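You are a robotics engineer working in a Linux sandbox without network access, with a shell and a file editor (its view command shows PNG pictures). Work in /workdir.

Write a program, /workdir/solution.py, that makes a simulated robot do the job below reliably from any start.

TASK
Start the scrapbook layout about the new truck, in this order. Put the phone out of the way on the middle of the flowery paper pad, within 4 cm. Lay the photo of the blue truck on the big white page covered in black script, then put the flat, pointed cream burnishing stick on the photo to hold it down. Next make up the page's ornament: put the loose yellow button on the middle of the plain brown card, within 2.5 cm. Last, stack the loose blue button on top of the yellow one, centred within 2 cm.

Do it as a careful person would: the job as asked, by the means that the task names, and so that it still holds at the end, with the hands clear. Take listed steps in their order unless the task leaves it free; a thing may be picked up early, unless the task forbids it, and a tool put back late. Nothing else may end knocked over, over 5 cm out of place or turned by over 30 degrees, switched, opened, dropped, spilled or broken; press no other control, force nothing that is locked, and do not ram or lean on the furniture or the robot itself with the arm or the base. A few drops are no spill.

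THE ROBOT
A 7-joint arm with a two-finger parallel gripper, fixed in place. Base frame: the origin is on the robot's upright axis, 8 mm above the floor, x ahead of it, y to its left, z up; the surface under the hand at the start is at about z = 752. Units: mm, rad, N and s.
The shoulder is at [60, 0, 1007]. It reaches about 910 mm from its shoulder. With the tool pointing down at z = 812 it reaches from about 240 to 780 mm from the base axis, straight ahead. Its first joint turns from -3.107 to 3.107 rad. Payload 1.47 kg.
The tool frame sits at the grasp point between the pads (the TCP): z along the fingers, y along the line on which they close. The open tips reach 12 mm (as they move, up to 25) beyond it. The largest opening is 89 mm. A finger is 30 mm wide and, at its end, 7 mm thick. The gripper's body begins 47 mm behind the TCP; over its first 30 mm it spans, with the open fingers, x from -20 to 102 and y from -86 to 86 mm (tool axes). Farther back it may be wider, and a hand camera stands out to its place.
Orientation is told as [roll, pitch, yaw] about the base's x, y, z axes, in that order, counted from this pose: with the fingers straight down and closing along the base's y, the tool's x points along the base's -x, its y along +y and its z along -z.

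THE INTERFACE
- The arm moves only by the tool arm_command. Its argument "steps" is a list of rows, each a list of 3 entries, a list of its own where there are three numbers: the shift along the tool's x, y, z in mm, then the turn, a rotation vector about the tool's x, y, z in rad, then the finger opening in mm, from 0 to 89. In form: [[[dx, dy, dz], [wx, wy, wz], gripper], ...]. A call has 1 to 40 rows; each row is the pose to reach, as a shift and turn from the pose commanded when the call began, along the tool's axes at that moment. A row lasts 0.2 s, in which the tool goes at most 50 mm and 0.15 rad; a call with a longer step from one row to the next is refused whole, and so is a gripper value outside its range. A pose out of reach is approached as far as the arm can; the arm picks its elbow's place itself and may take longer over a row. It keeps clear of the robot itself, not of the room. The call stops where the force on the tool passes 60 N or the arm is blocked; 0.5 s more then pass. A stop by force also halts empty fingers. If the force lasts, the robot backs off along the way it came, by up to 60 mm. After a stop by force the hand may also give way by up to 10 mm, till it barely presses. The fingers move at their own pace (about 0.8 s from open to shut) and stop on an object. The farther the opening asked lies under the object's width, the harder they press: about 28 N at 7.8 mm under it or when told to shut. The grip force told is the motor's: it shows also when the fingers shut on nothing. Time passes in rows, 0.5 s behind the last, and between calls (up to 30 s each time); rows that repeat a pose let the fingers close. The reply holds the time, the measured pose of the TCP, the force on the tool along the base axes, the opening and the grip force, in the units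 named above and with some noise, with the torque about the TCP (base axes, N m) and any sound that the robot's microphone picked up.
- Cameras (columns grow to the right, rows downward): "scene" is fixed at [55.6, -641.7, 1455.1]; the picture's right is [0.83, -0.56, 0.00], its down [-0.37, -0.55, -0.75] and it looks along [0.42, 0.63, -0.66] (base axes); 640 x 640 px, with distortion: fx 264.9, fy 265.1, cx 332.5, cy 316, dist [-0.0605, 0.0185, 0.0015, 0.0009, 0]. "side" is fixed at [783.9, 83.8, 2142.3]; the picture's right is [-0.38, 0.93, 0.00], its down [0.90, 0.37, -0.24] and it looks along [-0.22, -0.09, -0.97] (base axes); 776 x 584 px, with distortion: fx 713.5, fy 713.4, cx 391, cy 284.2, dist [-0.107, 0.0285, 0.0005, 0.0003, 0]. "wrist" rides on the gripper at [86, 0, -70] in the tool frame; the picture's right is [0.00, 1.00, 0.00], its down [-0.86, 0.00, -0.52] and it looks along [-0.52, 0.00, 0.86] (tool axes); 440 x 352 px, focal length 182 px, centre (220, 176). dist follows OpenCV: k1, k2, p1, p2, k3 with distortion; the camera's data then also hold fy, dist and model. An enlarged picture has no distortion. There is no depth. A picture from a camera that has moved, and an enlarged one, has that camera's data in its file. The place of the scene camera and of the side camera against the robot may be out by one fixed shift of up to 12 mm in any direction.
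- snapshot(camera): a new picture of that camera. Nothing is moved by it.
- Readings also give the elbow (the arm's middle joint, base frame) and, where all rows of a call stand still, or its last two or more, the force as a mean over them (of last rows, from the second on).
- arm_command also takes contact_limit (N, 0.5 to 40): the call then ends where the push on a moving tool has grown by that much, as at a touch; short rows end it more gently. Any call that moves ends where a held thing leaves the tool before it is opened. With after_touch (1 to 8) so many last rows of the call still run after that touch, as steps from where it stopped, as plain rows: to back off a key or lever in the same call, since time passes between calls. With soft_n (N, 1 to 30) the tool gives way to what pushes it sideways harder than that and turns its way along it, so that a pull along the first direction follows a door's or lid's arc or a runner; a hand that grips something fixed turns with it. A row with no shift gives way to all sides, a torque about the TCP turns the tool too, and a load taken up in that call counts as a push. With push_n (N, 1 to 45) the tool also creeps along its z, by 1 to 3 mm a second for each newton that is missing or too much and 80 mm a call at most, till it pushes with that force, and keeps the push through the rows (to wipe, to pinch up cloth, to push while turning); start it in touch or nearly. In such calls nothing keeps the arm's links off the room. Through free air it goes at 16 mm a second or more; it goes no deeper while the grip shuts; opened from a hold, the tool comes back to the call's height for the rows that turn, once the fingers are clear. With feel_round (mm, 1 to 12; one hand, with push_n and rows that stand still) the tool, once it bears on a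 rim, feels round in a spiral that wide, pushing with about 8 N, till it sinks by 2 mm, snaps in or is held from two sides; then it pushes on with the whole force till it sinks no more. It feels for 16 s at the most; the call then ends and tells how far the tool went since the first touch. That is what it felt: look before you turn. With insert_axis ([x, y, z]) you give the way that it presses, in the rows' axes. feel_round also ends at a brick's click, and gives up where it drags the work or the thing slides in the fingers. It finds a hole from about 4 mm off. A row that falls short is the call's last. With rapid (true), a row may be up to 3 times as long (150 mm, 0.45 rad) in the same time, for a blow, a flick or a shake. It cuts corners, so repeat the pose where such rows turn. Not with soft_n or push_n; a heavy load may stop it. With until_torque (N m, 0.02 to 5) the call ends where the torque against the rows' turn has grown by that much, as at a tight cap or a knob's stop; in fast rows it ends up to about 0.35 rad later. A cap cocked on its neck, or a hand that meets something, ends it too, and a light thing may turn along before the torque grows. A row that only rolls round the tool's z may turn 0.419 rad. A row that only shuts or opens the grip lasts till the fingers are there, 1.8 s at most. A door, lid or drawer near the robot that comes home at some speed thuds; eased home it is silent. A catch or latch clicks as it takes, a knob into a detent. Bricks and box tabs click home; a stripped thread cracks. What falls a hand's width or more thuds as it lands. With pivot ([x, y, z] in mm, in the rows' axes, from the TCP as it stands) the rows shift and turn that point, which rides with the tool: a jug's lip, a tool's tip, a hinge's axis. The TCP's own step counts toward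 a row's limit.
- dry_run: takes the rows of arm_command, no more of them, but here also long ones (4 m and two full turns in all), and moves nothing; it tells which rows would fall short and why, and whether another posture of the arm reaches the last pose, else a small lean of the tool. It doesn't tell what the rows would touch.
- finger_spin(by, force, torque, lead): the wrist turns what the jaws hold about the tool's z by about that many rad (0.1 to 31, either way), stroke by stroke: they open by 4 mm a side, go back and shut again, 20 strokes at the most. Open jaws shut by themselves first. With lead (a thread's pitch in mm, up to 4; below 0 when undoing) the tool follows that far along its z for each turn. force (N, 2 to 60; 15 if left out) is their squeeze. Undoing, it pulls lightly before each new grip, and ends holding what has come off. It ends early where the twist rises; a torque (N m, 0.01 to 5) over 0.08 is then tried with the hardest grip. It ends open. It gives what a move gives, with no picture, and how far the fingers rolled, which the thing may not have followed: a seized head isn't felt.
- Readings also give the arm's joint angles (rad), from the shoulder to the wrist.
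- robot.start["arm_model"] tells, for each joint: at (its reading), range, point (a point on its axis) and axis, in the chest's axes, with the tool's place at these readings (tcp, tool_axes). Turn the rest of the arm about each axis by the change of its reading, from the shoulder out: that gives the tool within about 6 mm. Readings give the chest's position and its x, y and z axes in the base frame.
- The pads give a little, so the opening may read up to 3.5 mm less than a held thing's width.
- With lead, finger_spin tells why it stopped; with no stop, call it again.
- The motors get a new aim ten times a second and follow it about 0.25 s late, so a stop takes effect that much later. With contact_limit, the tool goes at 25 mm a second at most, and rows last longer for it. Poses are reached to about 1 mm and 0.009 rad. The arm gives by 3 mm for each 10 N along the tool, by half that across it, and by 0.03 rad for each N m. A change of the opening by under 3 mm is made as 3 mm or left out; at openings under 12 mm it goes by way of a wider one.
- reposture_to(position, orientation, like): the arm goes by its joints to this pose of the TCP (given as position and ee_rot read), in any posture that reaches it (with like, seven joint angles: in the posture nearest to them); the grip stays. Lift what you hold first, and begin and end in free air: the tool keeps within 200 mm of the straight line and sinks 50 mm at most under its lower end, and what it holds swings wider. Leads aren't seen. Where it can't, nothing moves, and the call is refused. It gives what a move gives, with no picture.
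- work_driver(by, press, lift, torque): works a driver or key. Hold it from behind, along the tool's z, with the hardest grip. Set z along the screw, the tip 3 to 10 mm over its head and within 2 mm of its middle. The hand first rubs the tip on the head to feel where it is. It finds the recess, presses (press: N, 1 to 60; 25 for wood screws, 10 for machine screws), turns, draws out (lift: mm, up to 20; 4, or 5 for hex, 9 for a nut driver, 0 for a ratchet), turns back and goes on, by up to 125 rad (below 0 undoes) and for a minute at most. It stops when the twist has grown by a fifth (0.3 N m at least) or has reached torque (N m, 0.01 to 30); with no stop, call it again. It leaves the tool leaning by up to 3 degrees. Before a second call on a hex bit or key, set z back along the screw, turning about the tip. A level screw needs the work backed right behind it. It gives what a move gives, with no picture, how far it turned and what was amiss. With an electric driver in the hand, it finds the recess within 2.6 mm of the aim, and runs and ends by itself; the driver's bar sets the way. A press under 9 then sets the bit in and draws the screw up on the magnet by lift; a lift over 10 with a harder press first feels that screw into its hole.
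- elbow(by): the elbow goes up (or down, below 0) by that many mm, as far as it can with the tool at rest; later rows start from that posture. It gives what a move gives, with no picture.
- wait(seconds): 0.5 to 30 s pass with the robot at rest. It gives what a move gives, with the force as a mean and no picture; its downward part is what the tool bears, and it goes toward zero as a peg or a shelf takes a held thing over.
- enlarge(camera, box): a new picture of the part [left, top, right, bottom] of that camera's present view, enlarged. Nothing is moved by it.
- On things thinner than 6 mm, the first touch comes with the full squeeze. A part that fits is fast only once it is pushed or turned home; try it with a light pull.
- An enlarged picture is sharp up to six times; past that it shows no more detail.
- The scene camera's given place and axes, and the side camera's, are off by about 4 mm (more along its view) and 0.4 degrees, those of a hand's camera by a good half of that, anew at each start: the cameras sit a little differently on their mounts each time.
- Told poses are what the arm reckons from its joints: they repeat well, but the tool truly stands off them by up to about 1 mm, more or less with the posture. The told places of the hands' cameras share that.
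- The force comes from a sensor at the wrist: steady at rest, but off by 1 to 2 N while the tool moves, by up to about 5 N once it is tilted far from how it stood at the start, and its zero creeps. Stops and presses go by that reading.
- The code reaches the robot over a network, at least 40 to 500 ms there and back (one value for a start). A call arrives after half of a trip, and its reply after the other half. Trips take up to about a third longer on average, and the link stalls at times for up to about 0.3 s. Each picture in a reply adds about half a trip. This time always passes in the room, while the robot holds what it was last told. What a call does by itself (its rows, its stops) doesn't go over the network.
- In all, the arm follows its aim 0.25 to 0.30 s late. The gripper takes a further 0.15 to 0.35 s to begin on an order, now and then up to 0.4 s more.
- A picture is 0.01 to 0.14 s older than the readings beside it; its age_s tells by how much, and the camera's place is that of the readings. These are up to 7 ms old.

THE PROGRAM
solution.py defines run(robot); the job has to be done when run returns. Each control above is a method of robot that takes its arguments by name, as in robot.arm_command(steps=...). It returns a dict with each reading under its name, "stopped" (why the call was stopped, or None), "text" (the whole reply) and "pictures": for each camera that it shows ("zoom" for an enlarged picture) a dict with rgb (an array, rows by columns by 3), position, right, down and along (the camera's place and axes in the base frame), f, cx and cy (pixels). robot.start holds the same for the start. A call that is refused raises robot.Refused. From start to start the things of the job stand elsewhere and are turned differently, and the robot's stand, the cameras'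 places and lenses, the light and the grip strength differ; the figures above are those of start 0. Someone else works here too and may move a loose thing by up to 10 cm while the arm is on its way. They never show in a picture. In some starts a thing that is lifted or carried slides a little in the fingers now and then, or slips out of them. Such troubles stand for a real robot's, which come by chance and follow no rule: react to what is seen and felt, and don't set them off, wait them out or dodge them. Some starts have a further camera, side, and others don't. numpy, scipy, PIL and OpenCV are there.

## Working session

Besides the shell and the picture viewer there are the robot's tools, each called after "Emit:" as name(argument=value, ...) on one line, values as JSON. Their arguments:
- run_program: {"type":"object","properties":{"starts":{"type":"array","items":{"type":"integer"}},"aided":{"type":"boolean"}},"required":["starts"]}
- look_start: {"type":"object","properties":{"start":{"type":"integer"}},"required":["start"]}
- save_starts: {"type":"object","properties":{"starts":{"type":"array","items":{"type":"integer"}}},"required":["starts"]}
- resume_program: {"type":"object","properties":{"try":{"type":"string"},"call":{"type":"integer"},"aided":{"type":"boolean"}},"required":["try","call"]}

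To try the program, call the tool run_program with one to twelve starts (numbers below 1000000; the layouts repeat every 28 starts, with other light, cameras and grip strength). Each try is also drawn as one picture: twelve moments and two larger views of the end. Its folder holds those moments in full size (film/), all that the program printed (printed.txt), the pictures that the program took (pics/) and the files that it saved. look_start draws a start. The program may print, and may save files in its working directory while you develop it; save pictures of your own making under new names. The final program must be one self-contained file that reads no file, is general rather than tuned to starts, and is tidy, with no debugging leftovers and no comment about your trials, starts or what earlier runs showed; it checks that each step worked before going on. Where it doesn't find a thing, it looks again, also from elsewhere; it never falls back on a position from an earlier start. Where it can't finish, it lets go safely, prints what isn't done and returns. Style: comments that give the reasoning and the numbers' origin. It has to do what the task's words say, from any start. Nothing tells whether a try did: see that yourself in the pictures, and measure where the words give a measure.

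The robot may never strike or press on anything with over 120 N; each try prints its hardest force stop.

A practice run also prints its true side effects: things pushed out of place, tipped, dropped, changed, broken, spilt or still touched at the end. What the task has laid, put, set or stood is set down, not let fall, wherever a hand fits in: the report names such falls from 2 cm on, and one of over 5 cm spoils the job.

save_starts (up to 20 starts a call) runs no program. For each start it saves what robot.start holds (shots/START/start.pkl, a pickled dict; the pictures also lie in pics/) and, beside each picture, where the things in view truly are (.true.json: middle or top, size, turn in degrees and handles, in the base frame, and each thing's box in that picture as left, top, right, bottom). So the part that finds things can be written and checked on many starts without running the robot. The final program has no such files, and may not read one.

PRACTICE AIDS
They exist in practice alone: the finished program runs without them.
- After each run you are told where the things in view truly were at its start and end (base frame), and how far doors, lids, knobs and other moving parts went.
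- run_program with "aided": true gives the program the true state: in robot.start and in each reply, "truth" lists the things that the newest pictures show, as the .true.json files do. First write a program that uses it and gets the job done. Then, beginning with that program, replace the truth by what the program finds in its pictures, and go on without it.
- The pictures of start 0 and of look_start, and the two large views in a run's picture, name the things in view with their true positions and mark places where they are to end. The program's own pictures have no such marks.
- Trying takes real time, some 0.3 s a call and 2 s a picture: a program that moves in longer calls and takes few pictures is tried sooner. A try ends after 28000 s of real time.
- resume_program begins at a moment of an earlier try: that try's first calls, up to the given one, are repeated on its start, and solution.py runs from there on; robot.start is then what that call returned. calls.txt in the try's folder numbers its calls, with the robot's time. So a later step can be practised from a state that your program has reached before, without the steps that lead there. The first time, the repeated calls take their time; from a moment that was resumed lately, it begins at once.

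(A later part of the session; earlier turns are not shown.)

```bash
cd /workdir && wc -l src/*.py && cat src/c_look.py
```

```text
  230 src/a_arm.py
  304 src/b_eye.py
  242 src/c_look.py
  397 src/d_job.py
   63 src/z_dev.py
 1236 total


CRUISE = 210  # mm from the desk to the TCP: the fingertips then clear the tallest thing, the embosser's crank


class GiveUp(Exception):
    pass


def matched_pixels(first, second, middle, z):
    """Pixels of two views that show the same bit of script, by correlating 25 mm squares of their plans."""
    plans = [Plan(view, middle, z, 170, 0.8) for view in (first, second)]
    ink = [(blur(plan.light, 0.8) - blur(plan.light, 6)) * plan.valid for plan in plans]
    half, search, pairs = 15, 25, []
    grid = range(half + search, len(ink[0]) - half - search, 24)
    for row, column in itertools.product(grid, grid):
        square = np.s_[row - half:row + half + 1, column - half:column + half + 1]
        if not (plans[0].valid[square].all() and plans[1].valid[square].all()) or ink[0][square].std() < 0.05:
            continue
        around = ink[1][row - half - search:row + half + search + 1, column - half - search:column + half + search + 1]
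        likeness = cv2.matchTemplate(around, ink[0][square], cv2.TM_CCOEFF_NORMED)
        _, best, _, (u, v) = cv2.minMaxLoc(likeness)
        if best > 0.7 and 0 < min(u, v) and max(u, v) < 2 * search:
            triples = likeness[v, u - 1:u + 2], likeness[v - 1:v + 2, u]
            du, dv = ((a - c) / (2 * (a - 2 * b + c)) for a, b, c in triples)  # the top of a parabola through each
            place = plans[0].places[row, column]
            shift = 0.8 * complex(u - search + du, v - search + dv)
            pairs.append([first.pixels(spot(place, z)), second.pixels(spot(place + shift, z))])
    return np.array(pairs).reshape(-1, 2, 2)


class Eye:
    """Finds things with the wrist camera, the only one that every start has and that can be brought close."""

    def __init__(self, robot, arm):
        self.robot, self.arm = robot, arm
        self.mount = np.zeros(6)
        self.desk = 760.0  # good to about 1 cm, till calibrate has measured it
        self.votes = {name: np.zeros((50, 50)) for name in ("wrist", "zoom")}  # enlargements have a cast of their own
        self.first_hand = arm.pose
        self.first_view = View(robot.start["pictures"]["wrist"], self.mount, arm.pose, OPEN, self.votes["wrist"])
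        self.lens = arm.pose.to_tool(self.first_view.origin)
        self.views, self.survey_views, self.surveys = [], [], 0
        self.seen = {}  # each kind's last sighting by its name; with score 0, only where the hand has left it

    def picture(self, place=None, radius=None):
        """A new view: the whole picture, or enlarged to about the radius round a place."""
        hand = self.arm.pose
        whole = np.array(self.first_view.rgb.shape[1::-1])
        share = 1
        if place is not None:
            points = np.array([spot(place + rim, self.desk) for rim in circle(radius, 8)])
            pixels = self.first_view.pixels(self.first_hand.to_base(hand.to_tool(points)))
            low, high = (np.clip(end, 0, whole) for end in (pixels.min(0), pixels.max(0)))
            share = max(0.25, *((high - low) / whole))
        if share < 0.9:
            corner = np.clip((low + high - share * whole) / 2, 0, whole - share * whole)
            box = np.r_[corner, corner + share * whole].astype(int).tolist()
            name, reply = "zoom", self.robot.enlarge(camera="wrist", box=box)
        else:
            name, reply = "wrist", self.robot.snapshot(camera="wrist")
        self.views.append(View(reply["pictures"][name], self.mount, hand, self.arm.width, self.votes[name]))
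        return self.views[-1]

    def travel(self, pose, opening=None):
        """Moves the empty hand, first up along the tool if it stands low."""
        arm = self.arm
        if arm.pose.point[2] < self.desk + CRUISE - 30:
            arm.move(arm.backed_to(arm.pose, self.desk + CRUISE))
        if arm.move(pose, opening):
            raise GiveUp("the arm met something on its way")

    def survey(self):
        """Pictures of the whole desk from 400 mm up: three of the far part with the camera looking straight down,
        three of the near part. Each further survey stands between the bearings of the one before, or beyond them."""
        shift = (0, 0.35, -0.35)[self.surveys % 3]
        bearings = shift + np.array([-0.45, 0.25, 0.95])
        stands = [(b, 500, 310, 0.54) for b in bearings] + [(b, 380, 330, 0.0) for b in bearings[::-1]]
        self.survey_views = []
        for bearing, radius, height, lean in stands:
            outward = unit(bearing)
            pose = Pose(at(self.arm.shoulder + radius * outward, self.desk + height), bearing, lean * outward)
            if self.survey_views:
                self.travel(pose)
            else:
                self.travel(self.arm.backed_to(self.arm.pose, self.desk + height), OPEN)
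                self.arm.unwind(pose)
            self.survey_views.append(self.picture())
        self.surveys += 1

    def leads(self, kind):
        """The best fits in the last survey that lie where the arm could work, best first."""
        fits = []
        for view in self.survey_views:
            z = self.desk + kind.height
            middle = place_of(view.ground(view.centre[None] * [1, 0.85], z)[0])
            fits += detect(view, kind, z, middle, 500, 2.0)  # out to the borders, since glare may spoil the middle
        leads = []
        for fit in sorted(fits, key=lambda fit: -fit.score):
            apart = all(abs(fit.place - lead.place) > 40 for lead in leads)
            radius, bearing = self.arm.polar(spot(fit.place, 0))
            if apart and fit.score > kind.bar / 2 and 150 < radius < 950 and abs(bearing) < 1.9:
                leads.append(fit)
        return leads[:3]

    def calibrate(self):
        """The camera sits a few mm off its told place, as much as the open jaws clear the phone by. Five views of
        the script, turned and shifted against one another, agree only with the right mount and height of the desk."""
        for _ in range(3):
            self.survey()
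            leads = self.leads(PAGE)
            if leads and leads[0].score > 0.8 * PAGE.bar:
                break
        else:
            raise GiveUp("the page with the script wasn't found")
        page, views = leads[0].place, []
        bearing = self.arm.polar(spot(page, 0))[1]
        for height, swing, lean in ((280, -1.5, 0), (160, -1.5, 0), (160, 0, 0), (160, 1.5, 0), (160, 1.5, 0.5)):
            slant = lean * unit(bearing + swing)
            self.travel(Pose(spot(page, self.desk + height) - height * slant, bearing + swing, slant))
            views.append(self.picture(page, 120))
        matches = [(a, b, matched_pixels(a, b, page, self.desk)) for a, b in itertools.combinations(views, 2)]
        if sum(len(pairs) for _, _, pairs in matches) < 60:
            raise GiveUp("the script couldn't be made out")

        def misfit(unknown, scale):
            for view in views:
                view.remount(unknown)
            gaps = np.concatenate([a.ground(pairs[:, 0], unknown[6]) - b.ground(pairs[:, 1], unknown[6])
                                   for a, b, pairs in matches])[:, :2].ravel()
            # Wide gaps, such as those on the phone, count little; the mount is held near its told place.
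            softened = np.sign(gaps) * np.sqrt(np.log1p((gaps / scale) ** 2))
            return np.r_[0.3 * softened, unknown[:3] / [2, 2, 4], unknown[3:6] / 0.003]

        unknown = np.r_[self.mount, self.desk]
        for scale in (2.0, 0.5):
            unknown = least_squares(misfit, unknown, args=(scale,), x_scale=[1, 1, 1, 0.002, 0.002, 0.002, 1]).x
        self.mount, self.desk = unknown[:6], unknown[6]
        for view in self.views:
            view.remount(self.mount)

    def stand_over(self, place, distance, aslant):
        """Brings the camera over a place, as straight above as the arm can, or to one side, out of any glare. The
        camera looks 0.54 rad back toward the fingers; tilt and lean add up to 0.2 to keep the place clear of them."""
        bearing = self.arm.polar(spot(place, 0))[1]
        swings = (0.9, -0.9, 1.6, -1.6, 0) if aslant else (0, 0.9, -0.9)
        tilts = (0.3, 0.4, -0.3, 0.5) if aslant else (0, 0.1, -0.1, 0.2, -0.2, 0.3, -0.3, 0.4, 0.5)
        for swing, tilt in itertools.product(swings, tilts):
            outward = unit(bearing + swing)
            viewpoint = spot(place, self.desk) + distance * (UP + np.tan(tilt) * outward)
            pose = Pose(viewpoint, bearing + swing, (0.2 - tilt) * outward)
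            pose = pose.shifted(-pose.axes @ self.lens)
            if self.arm.reaches(pose):
                self.travel(pose, OPEN)
                return True
        return False

    def spy(self, kind, place, reach, rests, view=None):
        """The best fit in the latest view within reach of a place, on any of the heights over the desk that the
        thing may rest on."""
        view, step = view or self.views[-1], 2.0 if kind is PAGE else 1.0
        fits = [fit for rest in rests for fit in detect(view, kind, self.desk + rest + kind.height, place, reach, step)]
        return max(fits, key=lambda fit: fit.score, default=Found(kind, place, 0, 0, 0, None))

    def inspect(self, kind, place, rests, bar):
        """Looks closely for a thing within 110 mm of a place, since someone may have moved it by 100. It counts as
        found once two sightings agree, which those of a look-alike at another height don't."""
        for aslant in (False, True, False):
            if not self.stand_over(place, 420 if kind is PAGE else CRUISE + 100, aslant):
                return None
            self.picture(place, kind.length / 2 + 115)
            fit = self.spy(kind, place, 110, rests)
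            if fit.score >= bar and abs(fit.place - place) < 8 + kind.width / 10:
                self.seen[kind.name] = fit
                return fit
            if fit.score >= 0.7 * bar:
                place = fit.place
            elif aslant:
                return None
        return None

    def revisit(self, kind, rests):
        """Looks where a thing last was. Few look-alikes lie that near, so a poorer fit will do."""
        last = self.seen.get(kind.name)
        return last and self.inspect(kind, last.place, rests, 0.65 * kind.bar)

    def search(self, kind, rests):
        """Follows the good leads of the last survey, unless the thing has moved since, then surveys anew from
        elsewhere. As long as the thing may merely have been covered or in glare, a bare pass isn't trusted."""
        for fresh, rigour in ((kind.name in self.seen, 1.1), (True, 1.1), (True, 1), (True, 1)):
            if fresh:
                self.survey()
            for lead in self.leads(kind):
                found = (fresh or lead.score > kind.bar) and self.inspect(kind, lead.place, rests, rigour * kind.bar)
                if found:
                    return found
        raise GiveUp(f"the {kind.name} wasn't found")

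    def beneath(self, found, kind):
        """Renews a kind's sighting from what is seen round a thing that was found on or near it.
        Returns it, or None if it isn't to be seen."""
        last, view = self.seen[kind.name], copy.copy(found.view)
        length, width = found.kind.length, found.kind.width
        rim = rectangle(length + 6, width + 6) if found.kind.symmetry else circle(width / 2 + 1)
        view.hide(np.array([spot(place, found.z) for place in found.place + rim * np.exp(1j * found.angle)]))
        fit = self.spy(kind, last.place, 110, (last.z - kind.height - self.desk,), view)
        crescent = not kind.symmetry and abs(fit.place - found.place) < width  # all that shows of a covered button
        if fit.score < (0.25 if crescent else 0.8) * kind.bar:
            return None
        self.seen[kind.name] = fit
        return fit

    def in_hand(self, kind, held):
        """Where the latest view shows a button whose top should be near the point held, both in tool axes, or None.
        The fingers hide half of its outline and surroundings, which leaves it about a third of its score."""
        point = self.arm.pose.to_base(held)
        fit = self.spy(kind, place_of(point), 6, (point[2] - kind.height - self.desk,))
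        return self.arm.pose.to_tool(spot(fit.place, fit.z)) if fit.score > kind.bar / 4 else None

    def clutter(self, found, middle, half, step, hem):
        """A function that tells how much there is, other than the found thing, at a row of places. Each place is
        judged by the newest view that looked steeply down on it from high up. The page and the card lie flat and
        count as nothing, out to hem mm beyond their edges, but for the things that are known to lie on them."""
        plan = Plan(found.view, middle, self.desk + 5, half, step)
        mess = np.ones_like(plan.valid)
        for view in self.views:
            height = view.origin[2] - self.desk
            steep = np.abs(plan.places - place_of(view.origin)) < height
            if height > 250 and steep.any():
                seen = Plan(view, middle, self.desk + 5, half, step)
                mess = np.where(steep * seen.valid, seen.cue("clutter"), mess)
        mess[found.covers(plan.places, 3.5)] = 0
        for thing in sorted(self.seen.values(), key=lambda thing: thing.kind.height):
            if thing.kind is PAGE or thing.kind is CARD:
                mess[thing.covers(plan.places, hem)] = 0
            elif thing.kind.height and thing.kind is not found.kind:
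                mess[thing.covers(plan.places, 2)] = 1
        plan.cues["clutter"] = blur(mess, 2.5 / step)
        return lambda places: plan.sample("clutter", places).mean()

    def expect(self, kind, place):
        self.seen[kind.name] = self.seen[kind.name]._replace(place=place, score=0)
```

```bash
cd /workdir && cat src/d_job.py
```

```text
HOVER = 55  # mm back along the tool: from here the camera still sees what the fingers are about to take
CARRY = 27  # mm under a carried thing: 1 cm over the ink pads, and no long fall if it slips
SKIM = 12  # mm under a button where the desk is clear: about its radius, so a fall leaves it no room to turn over
RAISED = 11  # mm: how high the photo lies where it rests on the eraser
PINCH_LEAN = 0.87  # rad: the farthest that the hand can lean before its lower knuckle meets the desk
PINCH_OPENING = 18  # mm: the fingers are longest here

Grip = namedtuple("Grip", "pose opening cost")
# within: how far off the target's middle the thing may end, the task's measure less a margin for the camera's error.
# shorts: how far short of that middle it may be set down where the arm reaches no farther.
Step = namedtuple("Step", "words kind target within shorts")
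STEPS = [
    Step("put the phone on the paper pad", PHONE, PAD, 33, (0, 10, 20)),
    Step("lay the photo on the page", PHOTO, PAGE, 70, (0,)),  # it then lies on the page all round
    Step("put the stick on the photo", STICK, PHOTO, 25, (0,)),
    Step("put the yellow button on the card", YELLOW, CARD, 18, (0,)),
    Step("stack the blue button on the yellow one", BLUE, YELLOW, 10.5, (0,)),  # past the rim it tips off
]


def cheapest_first(options):
    return [option for _, option in sorted(options, key=lambda pair: pair[0])]


def grips(found, mess, misses):
    """Ways to take a flat thing across its width, with the fingertips level with its underside. The hand leans where
    reach demands it, but a lean lifts part of the fingertips, so it is limited by the thing's height."""
    kind = found.kind
    opening = min(OPEN, kind.width + 16)
    if kind.symmetry:
        headings, rolls = (found.angle, found.angle + np.pi), (0, 0.03, -0.03, 0.06, -0.06, 0.1, -0.1)
        # The phone's side keys begin 22 mm from its middle, and a finger spans 15 mm to either side.
        offsets = (0,) if kind is PHONE else range(-48, 49, 12)
    else:
        headings, rolls, offsets = np.arange(24) * np.pi / 12, (0,), (0, 4.5, -4.5, 9, -9)
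    # A phone that was missed may be propped on an ink pad, 16 mm up at one side or the other.
    cant = (0, 0.18, -0.18)[misses % 3] if kind is PHONE else 0
    finger = patch(-16, 16, kind.width / 2 + 4, opening / 2 + 13)
    options = []
    for heading, offset in itertools.product(headings, offsets):
        middle = found.place + offset * np.exp(1j * heading)
        crowding = mess(middle + np.r_[finger, -finger] * np.exp(1j * heading))
        for lean, roll in itertools.product((0, 0.05, 0.1, 0.15, 0.22, 0.3, 0.38, -0.05, -0.1, -0.2, -0.3), rolls):
            # A long thing is always met by the fingers' low corner; a round one only where its middle lies.
            gap = abs(roll) * (kind.width + 7) + (0 if kind.symmetry else 15 * abs(lean) - offset * lean)
            if gap > 0.5 * kind.height:
                continue
            pose = Pose(spot(middle, 0), heading, lean * unit(heading) + (roll + cant) * unit(heading + np.pi / 2))
            pose = pose.backed(tip_length(kind.width) - kind.height / 2).standing(found.z - kind.height, kind.width)
            cost = 3 * crowding + 6 * gap / kind.height + abs(lean) + abs(offset) / 80
            options.append(Grip(pose, opening, cost))
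    return options


def setting_down(hand, found, angle, goal):
    """The pose at which the thing that the hand holds, turned by the angle, has its underside's middle at the goal."""
    return hand.turned(angle, found.place).shifted(goal - spot(found.place, found.z - found.kind.height))


class Pinch(namedtuple("Pinch", "edge inward side depth")):
    """A hold on the photo's faces at a place on its edge, depth mm from its middle line. The hand leans inward, one
    finger under the other, with the camera to one side."""

    def pose(self, inside, z, opening):
        """The hand with the lower finger's inner tip so far inside the edge, at height z."""
        tip = spot(self.edge + inside * self.inward, z)
        pose = Pose(tip, np.angle(self.inward * self.side), PINCH_LEAN * spot(self.inward, 0))
        apart = pose.axes[:, 1] * np.sign(pose.axes[2, 1])
        return pose.backed(tip_length(opening)).shifted(apart * opening / 2)


class Job:
    def __init__(self, robot):
        self.arm = Arm(robot)
        self.eye = Eye(robot, self.arm)
        self.misses = []  # hand poses at which a grip has failed since the last one that held
        self.attempts = Counter()

    def awkwardness(self, pose):
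        """A small cost for turning the wrist far, and a large one for repeating a grip that failed."""
        swing = abs(wrap(pose.heading - self.arm.polar(pose.point)[1]))
        again = sum(np.linalg.norm(pose.point - miss.point) < 7 and abs(np.sin(pose.heading - miss.heading)) < 0.4
                    for miss in self.misses)
        return 0.06 * swing + 0.5 * again

    def workable(self, pose):
        return self.arm.reaches(pose) and self.arm.reaches(pose.backed(HOVER))

    def passable(self, way):
        return all(map(self.arm.reaches, way[::3]))

    def approach(self, pose, opening):
        """Comes down to a pose along the tool, feeling for anything tall beside the way. True if it got there."""
        self.eye.travel(self.arm.backed_to(pose, self.eye.desk + CRUISE), opening)
        return not self.arm.move(pose, stride=12, contact_limit=8)

    def retreat(self, opening):
        self.arm.jaws(opening)
        self.arm.move(self.arm.pose.backed(HOVER), stride=20)

    def miss(self, pose, opening):
        self.misses.append(pose)
        self.retreat(opening)

    def let_go(self):
        """Sets down whatever is still in the jaws where it is, opens them and backs off."""
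        arm = self.arm
        if arm.holding:
            arm.move(arm.pose.standing(self.eye.desk - 3, arm.width), stride=2, contact_limit=3)
        self.retreat(min(OPEN, arm.width + 16))

    def choose_way(self, found, hand, goal, rise):
        """Of some bowed and S-shaped ways to the goal, the one that takes a thing, gripped at the pose hand, over
        the least clutter. Should it slip, it then lands flat and free, and on nothing that it could disturb. Over
        what clutter is left, the way is higher by the rise."""
        start = self.arm.pose
        chord, direct = place_of(goal.point - start.point), self.arm.path(start, goal, 20)
        mess = self.eye.clutter(found, found.place + chord / 2, abs(chord) / 2 + 200, 3.0, hem=8)
        long, wide = found.kind.length / 2 + 20, found.kind.width / 2 + 20  # with room for the fingers
        shadow = found.place + patch(-long, long, -wide, wide, 20) * np.exp(1j * found.angle)
        body = hand.to_tool(np.array([spot(place, found.z) for place in shadow]))
        phases, options = np.linspace(0, np.pi, len(direct) + 1)[1:], []
        for bow, twist in itertools.product(np.linspace(-0.3, 0.3, 13), np.linspace(-0.1, 0.1, 5)):
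            asides = 1j * chord * (bow * np.sin(phases) + twist * np.sin(2 * phases))
            way = [pose.shifted(spot(aside, 0)) for pose, aside in zip(direct, asides)]
            strides = np.abs(np.diff([place_of(pose.point) for pose in [start] + way]))
            risks = np.sqrt([mess(pose.to_base(body) @ [1, 1j, 0]) for pose in way])  # a corner is enough to tilt it
            hops = ramp(risks, 0.1, 0.25)  # from the grain of the bare desk to the corner of a thing
            hops = rise * np.maximum(hops, np.convolve(hops, [0.5, 0, 0.5])[1:-1])  # begun a row early
            options.append((strides @ (risks + 0.1), [pose.shifted(hop * UP) for pose, hop in zip(way, hops)]))
        return next(filter(self.passable, cheapest_first(options)), direct)

    def convey(self, kind, way):
        """Moves with a thing held. If it is lost or the way is barred, lets go and returns False."""
        if not self.arm.follow(way) and self.arm.holding:
            return True
        self.eye.expect(kind, place_of(self.arm.pose.backed(-75 if kind is PHOTO else -25).point))
        self.let_go()
        return False

    def choose_grip(self, found, target, shorts):
        """The best grip with which the arm reaches all of the way, the turn to give the thing, and its goal."""
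        arm, bearing = self.arm, self.arm.polar(spot(target.place, 0))[1]
        swings = (0, 0.6, -0.6, 1.5, -1.5, 2.6, -2.6)  # the hand's heading at the goal, from the outward bearing
        if found.kind is STICK:
            # Near the photo's diagonal it lies wholly on the photo and leaves some of the trees to be seen.
            swings = wrap(target.angle - bearing + np.array([0.4, -0.4, np.pi + 0.4, np.pi - 0.4]))
        mess = self.eye.clutter(found, found.place, 90, 1.0, hem=-8)  # a sheet's edge could catch a finger
        choice = grips(found, mess, len(self.misses))
        costs = np.array([grip.cost + self.awkwardness(grip.pose) for grip in choice])
        if found.kind is BLUE:  # if it has fallen beside or across the yellow one, that is to stay out of the jaws
            x, y, _ = np.abs([grip.pose.to_tool(spot(target.place, target.z)) for grip in choice]).T
            costs += 2 * ramp(x, 30, 15) * ramp(y, 42, 37)
        usable = functools.cache(lambda index: self.workable(choice[index].pose))
        options = [(cost + short / 120 + 0.06 * abs(swing), (index, short, swing))
                   for (index, cost), short, swing in itertools.product(enumerate(costs), shorts, swings)]
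        for index, short, swing in cheapest_first(options):
            if usable(index):
                hand, goal = choice[index].pose, spot(target.place - short * np.exp(1j * bearing), target.z)
                angle = bearing + swing - hand.heading
                there = setting_down(hand, found, angle, goal)
                if self.workable(there) and self.passable(arm.path(hand.backed(CARRY), there.backed(CARRY), 45)):
                    return choice[index], angle, goal
        raise GiveUp(f"the {found.kind.name} or the {target.kind.name} is out of reach")

    def straddles(self, kind, floor):
        """Whether the open fingers, having touched down, reach below a thing's widest part, at half its height. If
        one stands on something, shutting them would wedge them up its round edge with great force. The floor's height
        is known to 1 or 2 mm; where that leaves a doubt, the shut fingers feel for the thing's top."""
        arm, low, opening = self.arm, self.arm.pose, self.arm.opening
        felt = low.lowest(opening)
        spare = floor + kind.height / 2 - felt
        if not -2 < spare < 1:
            return spare > 0
        over = low.backed(kind.height + 6)
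        arm.move(over)
        arm.jaws(0)
        arm.touch(low.backed(kind.height))
        spare = arm.pose.lowest(0) - kind.height / 2 - felt
        arm.move(over)
        arm.jaws(opening)
        if spare > 0:
            arm.move(low.backed(1), stride=3)
        return spare > 0

    def take(self, found, grip):
        """Grips a thing. Returns it as it was last seen, or None if it had been moved or was missed."""
        arm, eye, kind = self.arm, self.eye, found.kind
        if not self.approach(grip.pose.backed(HOVER), grip.opening):
            return self.miss(grip.pose, grip.opening)
        eye.picture(found.place, kind.length / 2 + 40)
        top = found.z
        now = eye.spy(kind, found.place, 15, (top - kind.height - eye.desk,))
        if now.score < 0.5 * kind.bar:
            if not kind.symmetry:  # a button may also vanish in glare, so the next look is from another side
                self.misses.append(grip.pose)
            return None
        if abs(now.place - found.place) > 3:  # more than the camera's error: parallax, as after a fall onto something
            top += ((now.place - found.place) / (found.slope - now.slope)).real
            top = np.clip(top, eye.desk + kind.height, eye.desk + kind.height + 20)
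        now, floor = now.at_height(top), top - kind.height
        if abs(now.place - found.at_height(top).place) > 8:
            return None
        twist = wrap(2 * (now.angle - found.angle)) / 2 if kind.symmetry else 0
        pose = grip.pose.turned(twist / 2, found.place).shifted(spot(now.place - found.place, top - found.z))
        arm.touch(pose.backed((floor - pose.lowest(grip.opening)) / -pose.axes[2, 2]))
        felt = arm.pose.lowest(grip.opening)
        if not self.straddles(kind, floor):
            return self.miss(pose, grip.opening)
        # The fingers lengthen as they close. The pads end 1 mm short of the tips and have to get below the widest
        # part of a button's round rim, 2 mm up, so for thin things the tips end up brushing the floor.
        arm.move(arm.pose.standing(felt - 0.7 + kind.height / 10, kind.width), stride=3)
        # 8 mm under its width gives the heavy phone the full squeeze. Jaws that are told to shut any farther than
        # needed follow a slipping thing and turn it over.
        arm.jaws(kind.width - (8 if kind is PHONE else 3.5))
        if not arm.holding or arm.width > kind.width + 3:
            return self.miss(pose, grip.opening)
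        self.misses.clear()
        return now.at_height(felt + kind.height)

    def shed(self, kind, held):
        """A button is so light that it may cling to a pad of the opened jaws. One that has followed a finger is
        brought back over its place and jogged there, a few mm up, till it is seen to stay behind."""
        arm, eye, low = self.arm, self.eye, self.arm.pose
        place = place_of(low.to_base(held))
        eye.picture(place, 45)
        first = eye.in_hand(kind, held)
        if first is None or abs(first[1]) < 4:
            return
        low = low.shifted(-first[1] * low.axes[:, 1])
        arm.move(low, stride=2)
        for rise in (6, 9) * 30:
            arm.move(low.backed(rise))
            eye.picture(place, 45)
            now = eye.in_hand(kind, first)
            if now is None or np.linalg.norm(now - first) > 0.45 * rise:  # half the parallax of one that is left
                return

    def carry(self, found, target, shorts):
        """Takes a thing and sets it down on the target's middle."""
        arm, eye, kind = self.arm, self.eye, found.kind
        grip, angle, goal = self.choose_grip(found, target, shorts)
        found = self.take(found, grip)
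        if not found:
            return
        hand = arm.pose
        there, held = setting_down(hand, found, angle, goal), hand.to_tool(spot(found.place, found.z))
        # A button hides little, so one picture from 35 mm short shows both how it is held and the target.
        lift, short = (CARRY, 0) if kind.symmetry else (SKIM, 35)
        near = there.backed(lift).shifted(-short * unit(there.heading))
        if not self.convey(kind, arm.path(hand, hand.backed(lift), 12)):
            return
        if not self.convey(kind, self.choose_way(found, hand, near, CARRY - lift)):
            return
        if not kind.symmetry:
            view = eye.picture(target.place, 130)
            seen = eye.in_hand(kind, held)
            held = held if seen is None else seen
            top = arm.pose.to_base(held * [1, 0, 1])  # the jaws centre it
            found = found._replace(place=place_of(top), z=top[2], view=view)
            target = eye.beneath(found, target.kind) or target
            there = setting_down(arm.pose, found, 0, spot(target.place, target.z))
            if not self.convey(kind, arm.path(arm.pose, there.backed(lift), 20)):
                return
        arm.touch(there)
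        eye.expect(kind, place_of(arm.pose.to_base(held)))
        arm.move(arm.pose.backed(0.5))  # so that the opening fingers drag no paper along
        arm.jaws(grip.opening)
        if not kind.symmetry:
            self.shed(kind, held)
        arm.move(arm.pose.backed(HOVER), stride=20)

    def choose_pinch(self, photo, page):
        """Where on its edge to take the photo, clear of what lies beside it and best facing the page, and where that
        place on the edge is to go."""
        eye, options = self.eye, []
        mess = eye.clutter(photo, photo.place, 130, 1.0, hem=-8)
        for outward, depth, room in ((1j, 51, 45), (-1j, 51, 45), (1, 76, 20), (-1, 76, 20)):
            inward = -outward * np.exp(1j * photo.angle)
            for offset, side in itertools.product(np.linspace(-room, room, 7), (1j, -1j)):
                pinch = Pinch(photo.place + (1j * offset - depth) * inward, inward, side, depth)
                cost = 4 * mess(pinch.edge + patch(-32, -4, -18, 18) * inward) + abs(offset) / 150
                cost += 0.3 * abs(np.angle((page.place - photo.place) / inward))
                options.append((cost + self.awkwardness(pinch.pose(0, eye.desk, 0)), pinch))
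        for pinch, angle in itertools.product(cheapest_first(options), (0, 0.3, -0.3, 0.6, -0.6)):
            spin = np.exp(1j * angle)
            goal = pinch._replace(edge=page.place + (pinch.edge - photo.place) * spin, inward=pinch.inward * spin)
            if all(self.workable(end.pose(0, eye.desk + 6, PINCH_OPENING)) for end in (pinch, goal)):
                return pinch, goal
        raise GiveUp("the photo is out of reach")

    def lay_photo(self, photo, page):
        """The photo's edges stand free over the eraser, so a finger fits under one."""
        arm, eye, wide = self.arm, self.eye, PINCH_OPENING
        pinch, goal = self.choose_pinch(photo, page)
        eye.travel(pinch.pose(-12, eye.desk + 170, wide), wide)
        if arm.move(pinch.pose(-12, eye.desk + 45, wide), stride=12, contact_limit=8):
            return self.miss(pinch.pose(0, eye.desk, 0), wide)
        eye.picture(photo.place, 110)
        now = eye.spy(PHOTO, photo.place, 15, (RAISED,))
        if now.score < PHOTO.bar or abs(now.place - photo.place) > 6:
            return
        arm.move(pinch.pose(-12, eye.desk + 13, wide), stride=5, contact_limit=3)
        arm.move(pinch.pose(-12, eye.desk, wide), stride=1.3, contact_limit=2)
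        low = arm.pose.point[2] - pinch.pose(0, 0, wide).point[2] + 0.7
        # The finger's sloping face meets the edge 6 mm in; 10 mm makes sure of it and leaves the photo on the eraser.
        for inside, z in ((-12, low), (10, low), (10, low + 8)):
            arm.move(pinch.pose(inside, z, wide), stride=4)
        arm.jaws(0)
        if not arm.holding or arm.width > 4:
            return self.miss(pinch.pose(0, eye.desk, 0), wide)
        self.misses.clear()
        # It hangs in line with the fingers. Its far edge is to clear the eraser, and, once on the page, to stay
        # where it touches while the hand comes down and back.
        droop, span = 2 * pinch.depth * np.cos(PINCH_LEAN), 2 * pinch.depth * (1 - np.sin(PINCH_LEAN))
        for pose, stride in ((pinch.pose(10, low + droop + 15, 0), 12), (goal.pose(6 + span, low + droop + 15, 0), 25),
                             (goal.pose(6, low + 10, 0), 6)):
            if not self.convey(PHOTO, arm.path(arm.pose, pose, stride)):
                return
        eye.expect(PHOTO, page.place)
        arm.jaws(14)
        arm.move(arm.pose.shifted(spot(-20 * goal.inward, 2)), stride=4)
        self.retreat(14)

    def draw_photo(self, photo, page):
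        """A photo that lies flat can't be pinched. The fingertips hold it better than the desk does, so they press
        on its rear part and slide it, till it is well on the page."""
        arm, opening = self.arm, 40
        toward = (page.place - photo.place) / abs(page.place - photo.place)
        rear = spot(photo.place - 18 * toward, 0)
        pose = Pose(rear, arm.polar(rear)[1], np.zeros(3)).standing(photo.z, opening)
        if self.approach(pose.backed(HOVER), opening):
            arm.touch(pose)
            arm.move(arm.pose.shifted(spot(page.place - photo.place - 40 * toward, 0)), stride=6, push_n=4)
        self.retreat(opening)

    def check(self, step):
        """Looks at a step's thing, and at its target too if that is new or lies near."""
        eye, kind = self.eye, step.kind
        target = eye.seen.get(step.target.name) or eye.search(step.target, (0,))
        last = eye.seen.get(kind.name)
        on_target = last and abs(last.place - target.place) < step.target.width / 2
        rests = (0, RAISED) if kind is PHOTO else (step.target.height if on_target else 0,)
        found = eye.revisit(kind, rests) or eye.search(kind, rests)
        apart = abs(found.place - target.place)
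        hidden = kind is BLUE and apart < step.within
        if apart < step.within + 60 and not eye.beneath(found, step.target) and not hidden:
            if not eye.revisit(step.target, (0,)):
                eye.search(step.target, (0,))

    def undone(self):
        """The steps that the latest sightings don't show to be done."""
        def done(step):
            thing, target = self.eye.seen.get(step.kind.name), self.eye.seen.get(step.target.name)
            return thing and target and thing.score and abs(thing.place - target.place) < step.within

        return [step for step in STEPS if not done(step)]

    def work(self):
        """Always takes up the first step that isn't done, so that what a mishap has undone is done again."""
        while self.undone():
            step = self.undone()[0]
            self.check(step)
            if not self.undone() or self.undone()[0] is not step:
                continue
            self.attempts[step.words] += 1
            if self.attempts[step.words] > 12:
                raise GiveUp("twelve attempts failed")
            found, target = self.eye.seen[step.kind.name], self.eye.seen[step.target.name]
            if step.kind is not PHOTO:
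                self.carry(found, target, step.shorts)
            elif found.z > self.eye.desk + RAISED / 2:
                self.lay_photo(found, target)
            else:
                self.draw_photo(found, target)

    def review(self):
        """Looks everything over once more. The yellow button is hidden, but lies under the blue one."""
        for step in STEPS:
            if step.kind is not YELLOW:
                self.check(step)
        self.eye.beneath(self.eye.seen[BLUE.name], CARD)


def run(robot):
    job = Job(robot)
    try:
        job.eye.calibrate()
        job.work()
        job.review()
        job.work()
    except (GiveUp, robot.Refused) as trouble:
        job.let_go()
        left = "; ".join(step.words for step in job.undone()) or "the last look over the layout"
        print(f"Stopped, as {trouble}. Not done: {left}.")
```

```bash
cd /workdir && cat runs/045_start79/log.txt | tail -120; ls runs/045_start79/pics | wc -l
```

```text
#1    truth phone [477.0, -271.0, 760.0] -51.0 0
#1    truth paper pad [722.0, 262.0, 758.0] 176.0 0
#1    truth truck photo [402.0, 77.0, 766.0]  
#1    truth script scrapbook page [438.0, -164.0, 755.0]  
#1    truth paper burnisher [209.0, 276.0, 757.0] 90.0 0
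#1    truth button [793.0, 62.0, 756.0] 42.0 0
#1    truth kraft card [297.0, 284.0, 755.0]  
#1    truth button [533.0, 125.0, 756.0] -39.0 0
#13 survey -> None 
#13 leads page -> [<page 441.1,-167.9 a2 z760.0 s0.86> <page 443.0,-93.9 a2 z760.0 s0.49> <page 442.3,-248.2 a0 z760.0 s0.41>] 
#26 calibrate -> None [-1.2  1.  -2.3] [-1.9 -1.3  1.6] desk 754.9
#26 leads paper pad -> [<paper pad 721.6,266.5 a-3 z761.9 s0.39> <paper pad 470.1,275.8 a87 z761.9 s0.18>] 
#29 spy paper pad 722,266 110 [0] -> <paper pad 721.2,263.0 a-4 z761.9 s0.58> 
#29 leads phone -> [<phone 478.9,-270.9 a39 z765.9 s0.74>] 
#31 spy phone 479,-271 110 [0] -> <phone 478.2,-270.6 a39 z765.9 s0.81> 
#31 choose_grip <phone 478.2,-270.6 a39 z765.9 s0.81> <paper pad 721.2,263.0 a-4 z761.9 s0.58> [0 10 20] -> [G(P(478,-271,770.1 h0.68 l0.00,0.00) c1.24) -0.3 [721.2 263.0 761.9]] 
#34 spy phone 478,-271 15 [0.0] -> <phone 477.7,-271.1 a39 z765.9 s0.61> 
#36 touch P(478,-271,767.0 h0.68 l0.00,0.00) -> None at P(478,-271,767.8 h0.68 l0.00,-0.00) low 755.5 w 88.7
#36 straddles phone 754.9 -> True 
#38 jaws 73 -> None 
#38 take <phone 478.2,-270.6 a39 z765.9 s0.81> G(P(478,-271,770.1 h0.68 l0.00,0.00) c1.24) -> <phone 478.1,-270.8 a39 z766.6 s0.61> 
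#39    truth phone [477.0, -272.0, 787.0] -51.0 0
#39 way phone 26 26 26 27 27 27 27 27 27 27 27 27 28 28 28 28 28 28 29 29 29 29 29 30 30 30 30 30 30 31 31 31 31 31 31 32 32 32 32 32 32 32 32 33 33 33 33
#40    truth phone [666.0, 210.0, 792.0] -67.0 0
#41    truth phone [722.0, 261.0, 792.0] -68.0 0
#42    truth phone [720.0, 262.0, 769.0] -69.0 0
#43    truth phone [721.0, 261.0, 767.0] -69.0 0
#43 touch P(721,263,777.8 h0.38 l0.00,-0.00) -> None at P(721,263,780.8 h0.38 l0.00,-0.01) low 765.2 w 80.8
#45 jaws 89.0 -> None 
#46 carry <phone 478.2,-270.6 a39 z765.9 s0.81> <paper pad 721.2,263.0 a-4 z761.9 s0.58> [0 10 20] -> None 
#49 spy phone 721,263 110 [7] -> <phone 721.9,262.9 a22 z772.9 s0.78> 
#49 spy paper pad 721,263 110 [0.0]  -> <paper pad 721.2,262.6 a-4 z761.9 s0.39> 
#49 leads page -> [<page 442.8,-164.9 a2 z754.9 s0.88> <page 437.9,-93.2 a4 z754.9 s0.51> <page 437.0,-231.9 a90 z754.9 s0.46>] 
#50 MOVE P(377,-136,1088.6 h-0.41 l0.18,-0.08) None err 3.2 [0.293, -0.742, -0.471, 2.292, -0.379, 1.346, 0.363] 88.7
#51 spy page 443,-165 110 [0] -> <page 439.7,-168.7 a2 z754.9 s1.00> 
#51 leads photo -> [<photo 400.5,77.1 a1 z754.9 s0.81>] 
#53 spy photo 400,77 110 [0 11] -> <photo 402.2,77.4 a1 z765.9 s0.90> 
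#53 choose_pinch <photo 402.2,77.4 a1 z765.9 s0.90> <page 439.7,-168.7 a2 z754.9 s1.00> -> [[402,128 0,-1 0,1 51] [439,-118 0,-1 0,1 51]] 
#56 spy photo 402,77 15 [11] -> <photo 402.3,78.2 a0 z765.9 s0.84> 
#60    truth truck photo [403.0, 72.0, 766.0]  
#62    truth truck photo [402.0, 70.0, 768.0]  
#62 jaws 0 -> None 
#63    truth truck photo [402.0, 85.0, 811.0]  
#64    truth truck photo [440.0, -181.0, 810.0]  
#65    truth truck photo [440.0, -167.0, 759.0]  
#66    truth truck photo [440.0, -170.0, 760.0]  
#66 jaws 14 -> None 
#67    truth truck photo [440.0, -170.0, 755.0]  
#68 jaws 14 -> None 
#69 lay_photo <photo 402.2,77.4 a1 z765.9 s0.90> <page 439.7,-168.7 a2 z754.9 s1.00> -> None 
#72    truth eraser [402.0, 77.0, 760.0] 1.0 0
#72 spy photo 440,-169 110 [0 11] -> <photo 441.1,-169.9 a2 z754.9 s0.82> 
#72 spy page 440,-169 110 [0.0]  -> <page 439.6,-166.8 a1 z754.9 s0.93> 
#72 leads stick -> [<stick 208.4,273.6 a268 z760.9 s0.61> <stick 385.6,631.8 a184 z760.9 s0.46> <stick 593.8,512.7 a182 z760.9 s0.42>] 
#74 spy stick 208,274 110 [0] -> <stick 209.3,278.6 a270 z760.9 s0.64> 
#74 choose_grip <stick 209.3,278.6 a270 z760.9 s0.64> <photo 441.1,-169.9 a2 z754.9 s0.82> [0] -> [G(P(209,279,780.1 h7.85 l0.00,0.00) c1.31) -8.2 [441.1 -169.9 754.9]] 
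#77 spy stick 209,279 15 [0.0] -> <stick 209.3,276.8 a270 z760.9 s0.82> 
#79 touch P(209,277,779.2 h7.85 l0.00,0.00) -> None at P(210,277,778.8 h1.57 l0.01,-0.00) low 754.3 w 38.1
#79 straddles stick 754.9 -> True 
#81 jaws 18.5 -> None 
#81 take <stick 209.3,278.6 a270 z760.9 s0.64> G(P(209,279,780.1 h7.85 l0.00,0.00) c1.31) -> <stick 209.3,276.4 a270 z760.3 s0.82> 
#82    truth paper burnisher [210.0, 276.0, 784.0] 90.0 0
#82 way stick 27 27 27 27 27 27 27 27 27 27 27 27 27 27 27 27 27 27 27 27 27 27 27 27 27 27 27 27 27 27 27 27 27 27 27 27 27 27 27 27 27 27
#83    truth paper burnisher [424.0, -161.0, 784.0] -18.0 0
#84    truth paper burnisher [440.0, -171.0, 785.0] -21.0 0
#85    truth paper burnisher [440.0, -170.0, 758.0] -21.0 1
#85 MOVE P(441,-171,786.4 h-6.65 l-0.01,-0.00) stopped in row 6: the held thing left the tool; the commanded pose is now the measured one err 0.4 [0.236, 0.206, -0.635, 2.435, 0.222, 0.553, -0.215] 18.4
#87 touch P(441,-171,780.4 h-6.65 l-0.01,-0.00) -> None at P(441,-170,786.3 h-0.36 l-0.00,-0.00) low 761.0 w 18.4
#89    truth paper burnisher [441.0, -168.0, 758.0] -20.0 0
#89 jaws 38 -> None 
#90 carry <stick 209.3,278.6 a270 z760.9 s0.64> <photo 441.1,-169.9 a2 z754.9 s0.82> [0] -> None 
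#93 spy stick 441,-170 110 [0] -> <stick 441.6,-168.2 a161 z760.9 s0.67> 
#93 spy photo 441,-170 110 [0.0]  -> <photo 440.8,-169.9 a2 z754.9 s0.83> 
#93 leads card -> [<card 297.4,285.2 a4 z754.9 s0.93> <card 544.9,-532.0 a113 z754.9 s0.30>] 
#95 spy card 297,285 110 [0] -> <card 296.9,284.4 a4 z754.9 s0.96> 
#95 leads yellow button -> [<yellow button 793.6,63.0 a0 z758.9 s0.64> <yellow button 360.6,-532.7 a0 z758.9 s0.41>] 
#96 MOVE P(722,57,978.6 h0.09 l0.20,0.02) None err 2.8 [0.368, 0.553, -0.4, 1.353, 0.248, 1.087, -0.133] 88.4
#97 spy yellow button 794,63 110 [0] -> <yellow button 792.7,63.1 a0 z758.9 s0.65> 
#99 spy yellow button 793,63 110 [0] -> <yellow button 787.0,55.5 a0 z758.9 s0.00> 
#112 survey -> None 
#112 leads yellow button -> [<yellow button 793.5,63.8 a0 z758.9 s0.66>] 
#114 spy yellow button 794,64 110 [0] -> <yellow button 792.5,63.1 a0 z758.9 s0.72> 
#114 choose_grip <yellow button 792.5,63.1 a0 z758.9 s0.72> <card 296.9,284.4 a4 z754.9 s0.96> [0] -> [G(P(799,63,781.4 h0.00 l0.10,0.00) c1.11) 0.9 [296.9 284.4 754.9]] 
#117 spy yellow button 793,63 15 [0.0] -> <yellow button 793.0,63.4 a0 z758.9 s0.96> 
#118    truth button [864.0, -3.0, 756.0] 46.0 0
#119 touch P(800,63,780.6 h0.00 l0.10,0.00) -> None at P(800,64,780.4 h0.00 l0.10,0.00) low 754.6 w 37.6
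#119 straddles yellow button 754.9 -> True 
#121 jaws 18.5 -> None 
#122 jaws 38 -> None 
#123 miss P(800,63,781.4 h0.00 l0.10,0.00) 38 -> None 
#123 take <yellow button 792.5,63.1 a0 z758.9 s0.72> G(P(799,63,781.4 h0.00 l0.10,0.00) c1.11) -> None 
#123 carry <yellow button 792.5,63.1 a0 z758.9 s0.72> <card 296.9,284.4 a4 z754.9 s0.96> [0] -> None 
#126 spy yellow button 793,63 110 [0] -> <yellow button 863.5,-2.6 a0 z758.9 s0.94> 
#128 spy yellow button 864,-3 110 [0] -> <yellow button 863.5,-2.6 a0 z0.0 s0.00> 
#141 survey -> None 
#141 leads yellow button -> [<yellow button 864.6,-2.6 a0 z758.9 s0.67>] 
#143 spy yellow button 865,-3 110 [0] -> <yellow button 863.6,-2.9 a0 z758.9 s0.52> 
#145 spy yellow button 864,-3 110 [0] -> <yellow button 863.6,-2.9 a0 z0.0 s0.00> 
#158 survey -> None 
#158 leads yellow button -> [<yellow button 864.5,-1.9 a0 z758.9 s0.60> <yellow button 360.1,-532.9 a0 z758.9 s0.43>] 
#160 spy yellow button 865,-2 110 [0] -> <yellow button 863.0,-2.8 a0 z758.9 s0.54> 
#162 spy yellow button 863,-3 110 [0] -> <yellow button 863.0,-2.8 a0 z0.0 s0.00> 
#164 spy yellow button 360,-533 110 [0] -> <yellow button 361.5,-523.4 a0 z758.9 s0.17> 
#166 spy yellow button 360,-533 110 [0] -> <yellow button 358.2,-522.4 a0 z758.9 s0.20> 
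#179 survey -> None 
#179 leads yellow button -> [<yellow button 864.7,-2.1 a0 z758.9 s0.69>] 
#181 spy yellow button 865,-2 110 [0] -> <yellow button 863.2,-2.8 a0 z758.9 s0.53> 
#183 spy yellow button 863,-3 110 [0] -> <yellow button 863.2,-2.8 a0 z0.0 s0.00> 
#189 MOVE P(473,282,1064.9 h0.60 l0.45,0.30) None err 2.9 [0.052, -0.354, 0.499, 2.274, 0.307, 0.653, -0.223] 88.7
#196 survey -> None 
#196 leads yellow button -> [<yellow button 865.1,-2.1 a0 z758.9 s0.68>] 
#198 spy yellow button 865,-2 110 [0] -> <yellow button 863.4,-2.8 a0 z758.9 s0.49> 
#200 spy yellow button 863,-3 110 [0] -> <yellow button 863.4,-2.8 a0 z0.0 s0.00> 
#201 jaws 89.0 -> None 
#202 let_go -> None 
#202 cpu 68
144
```

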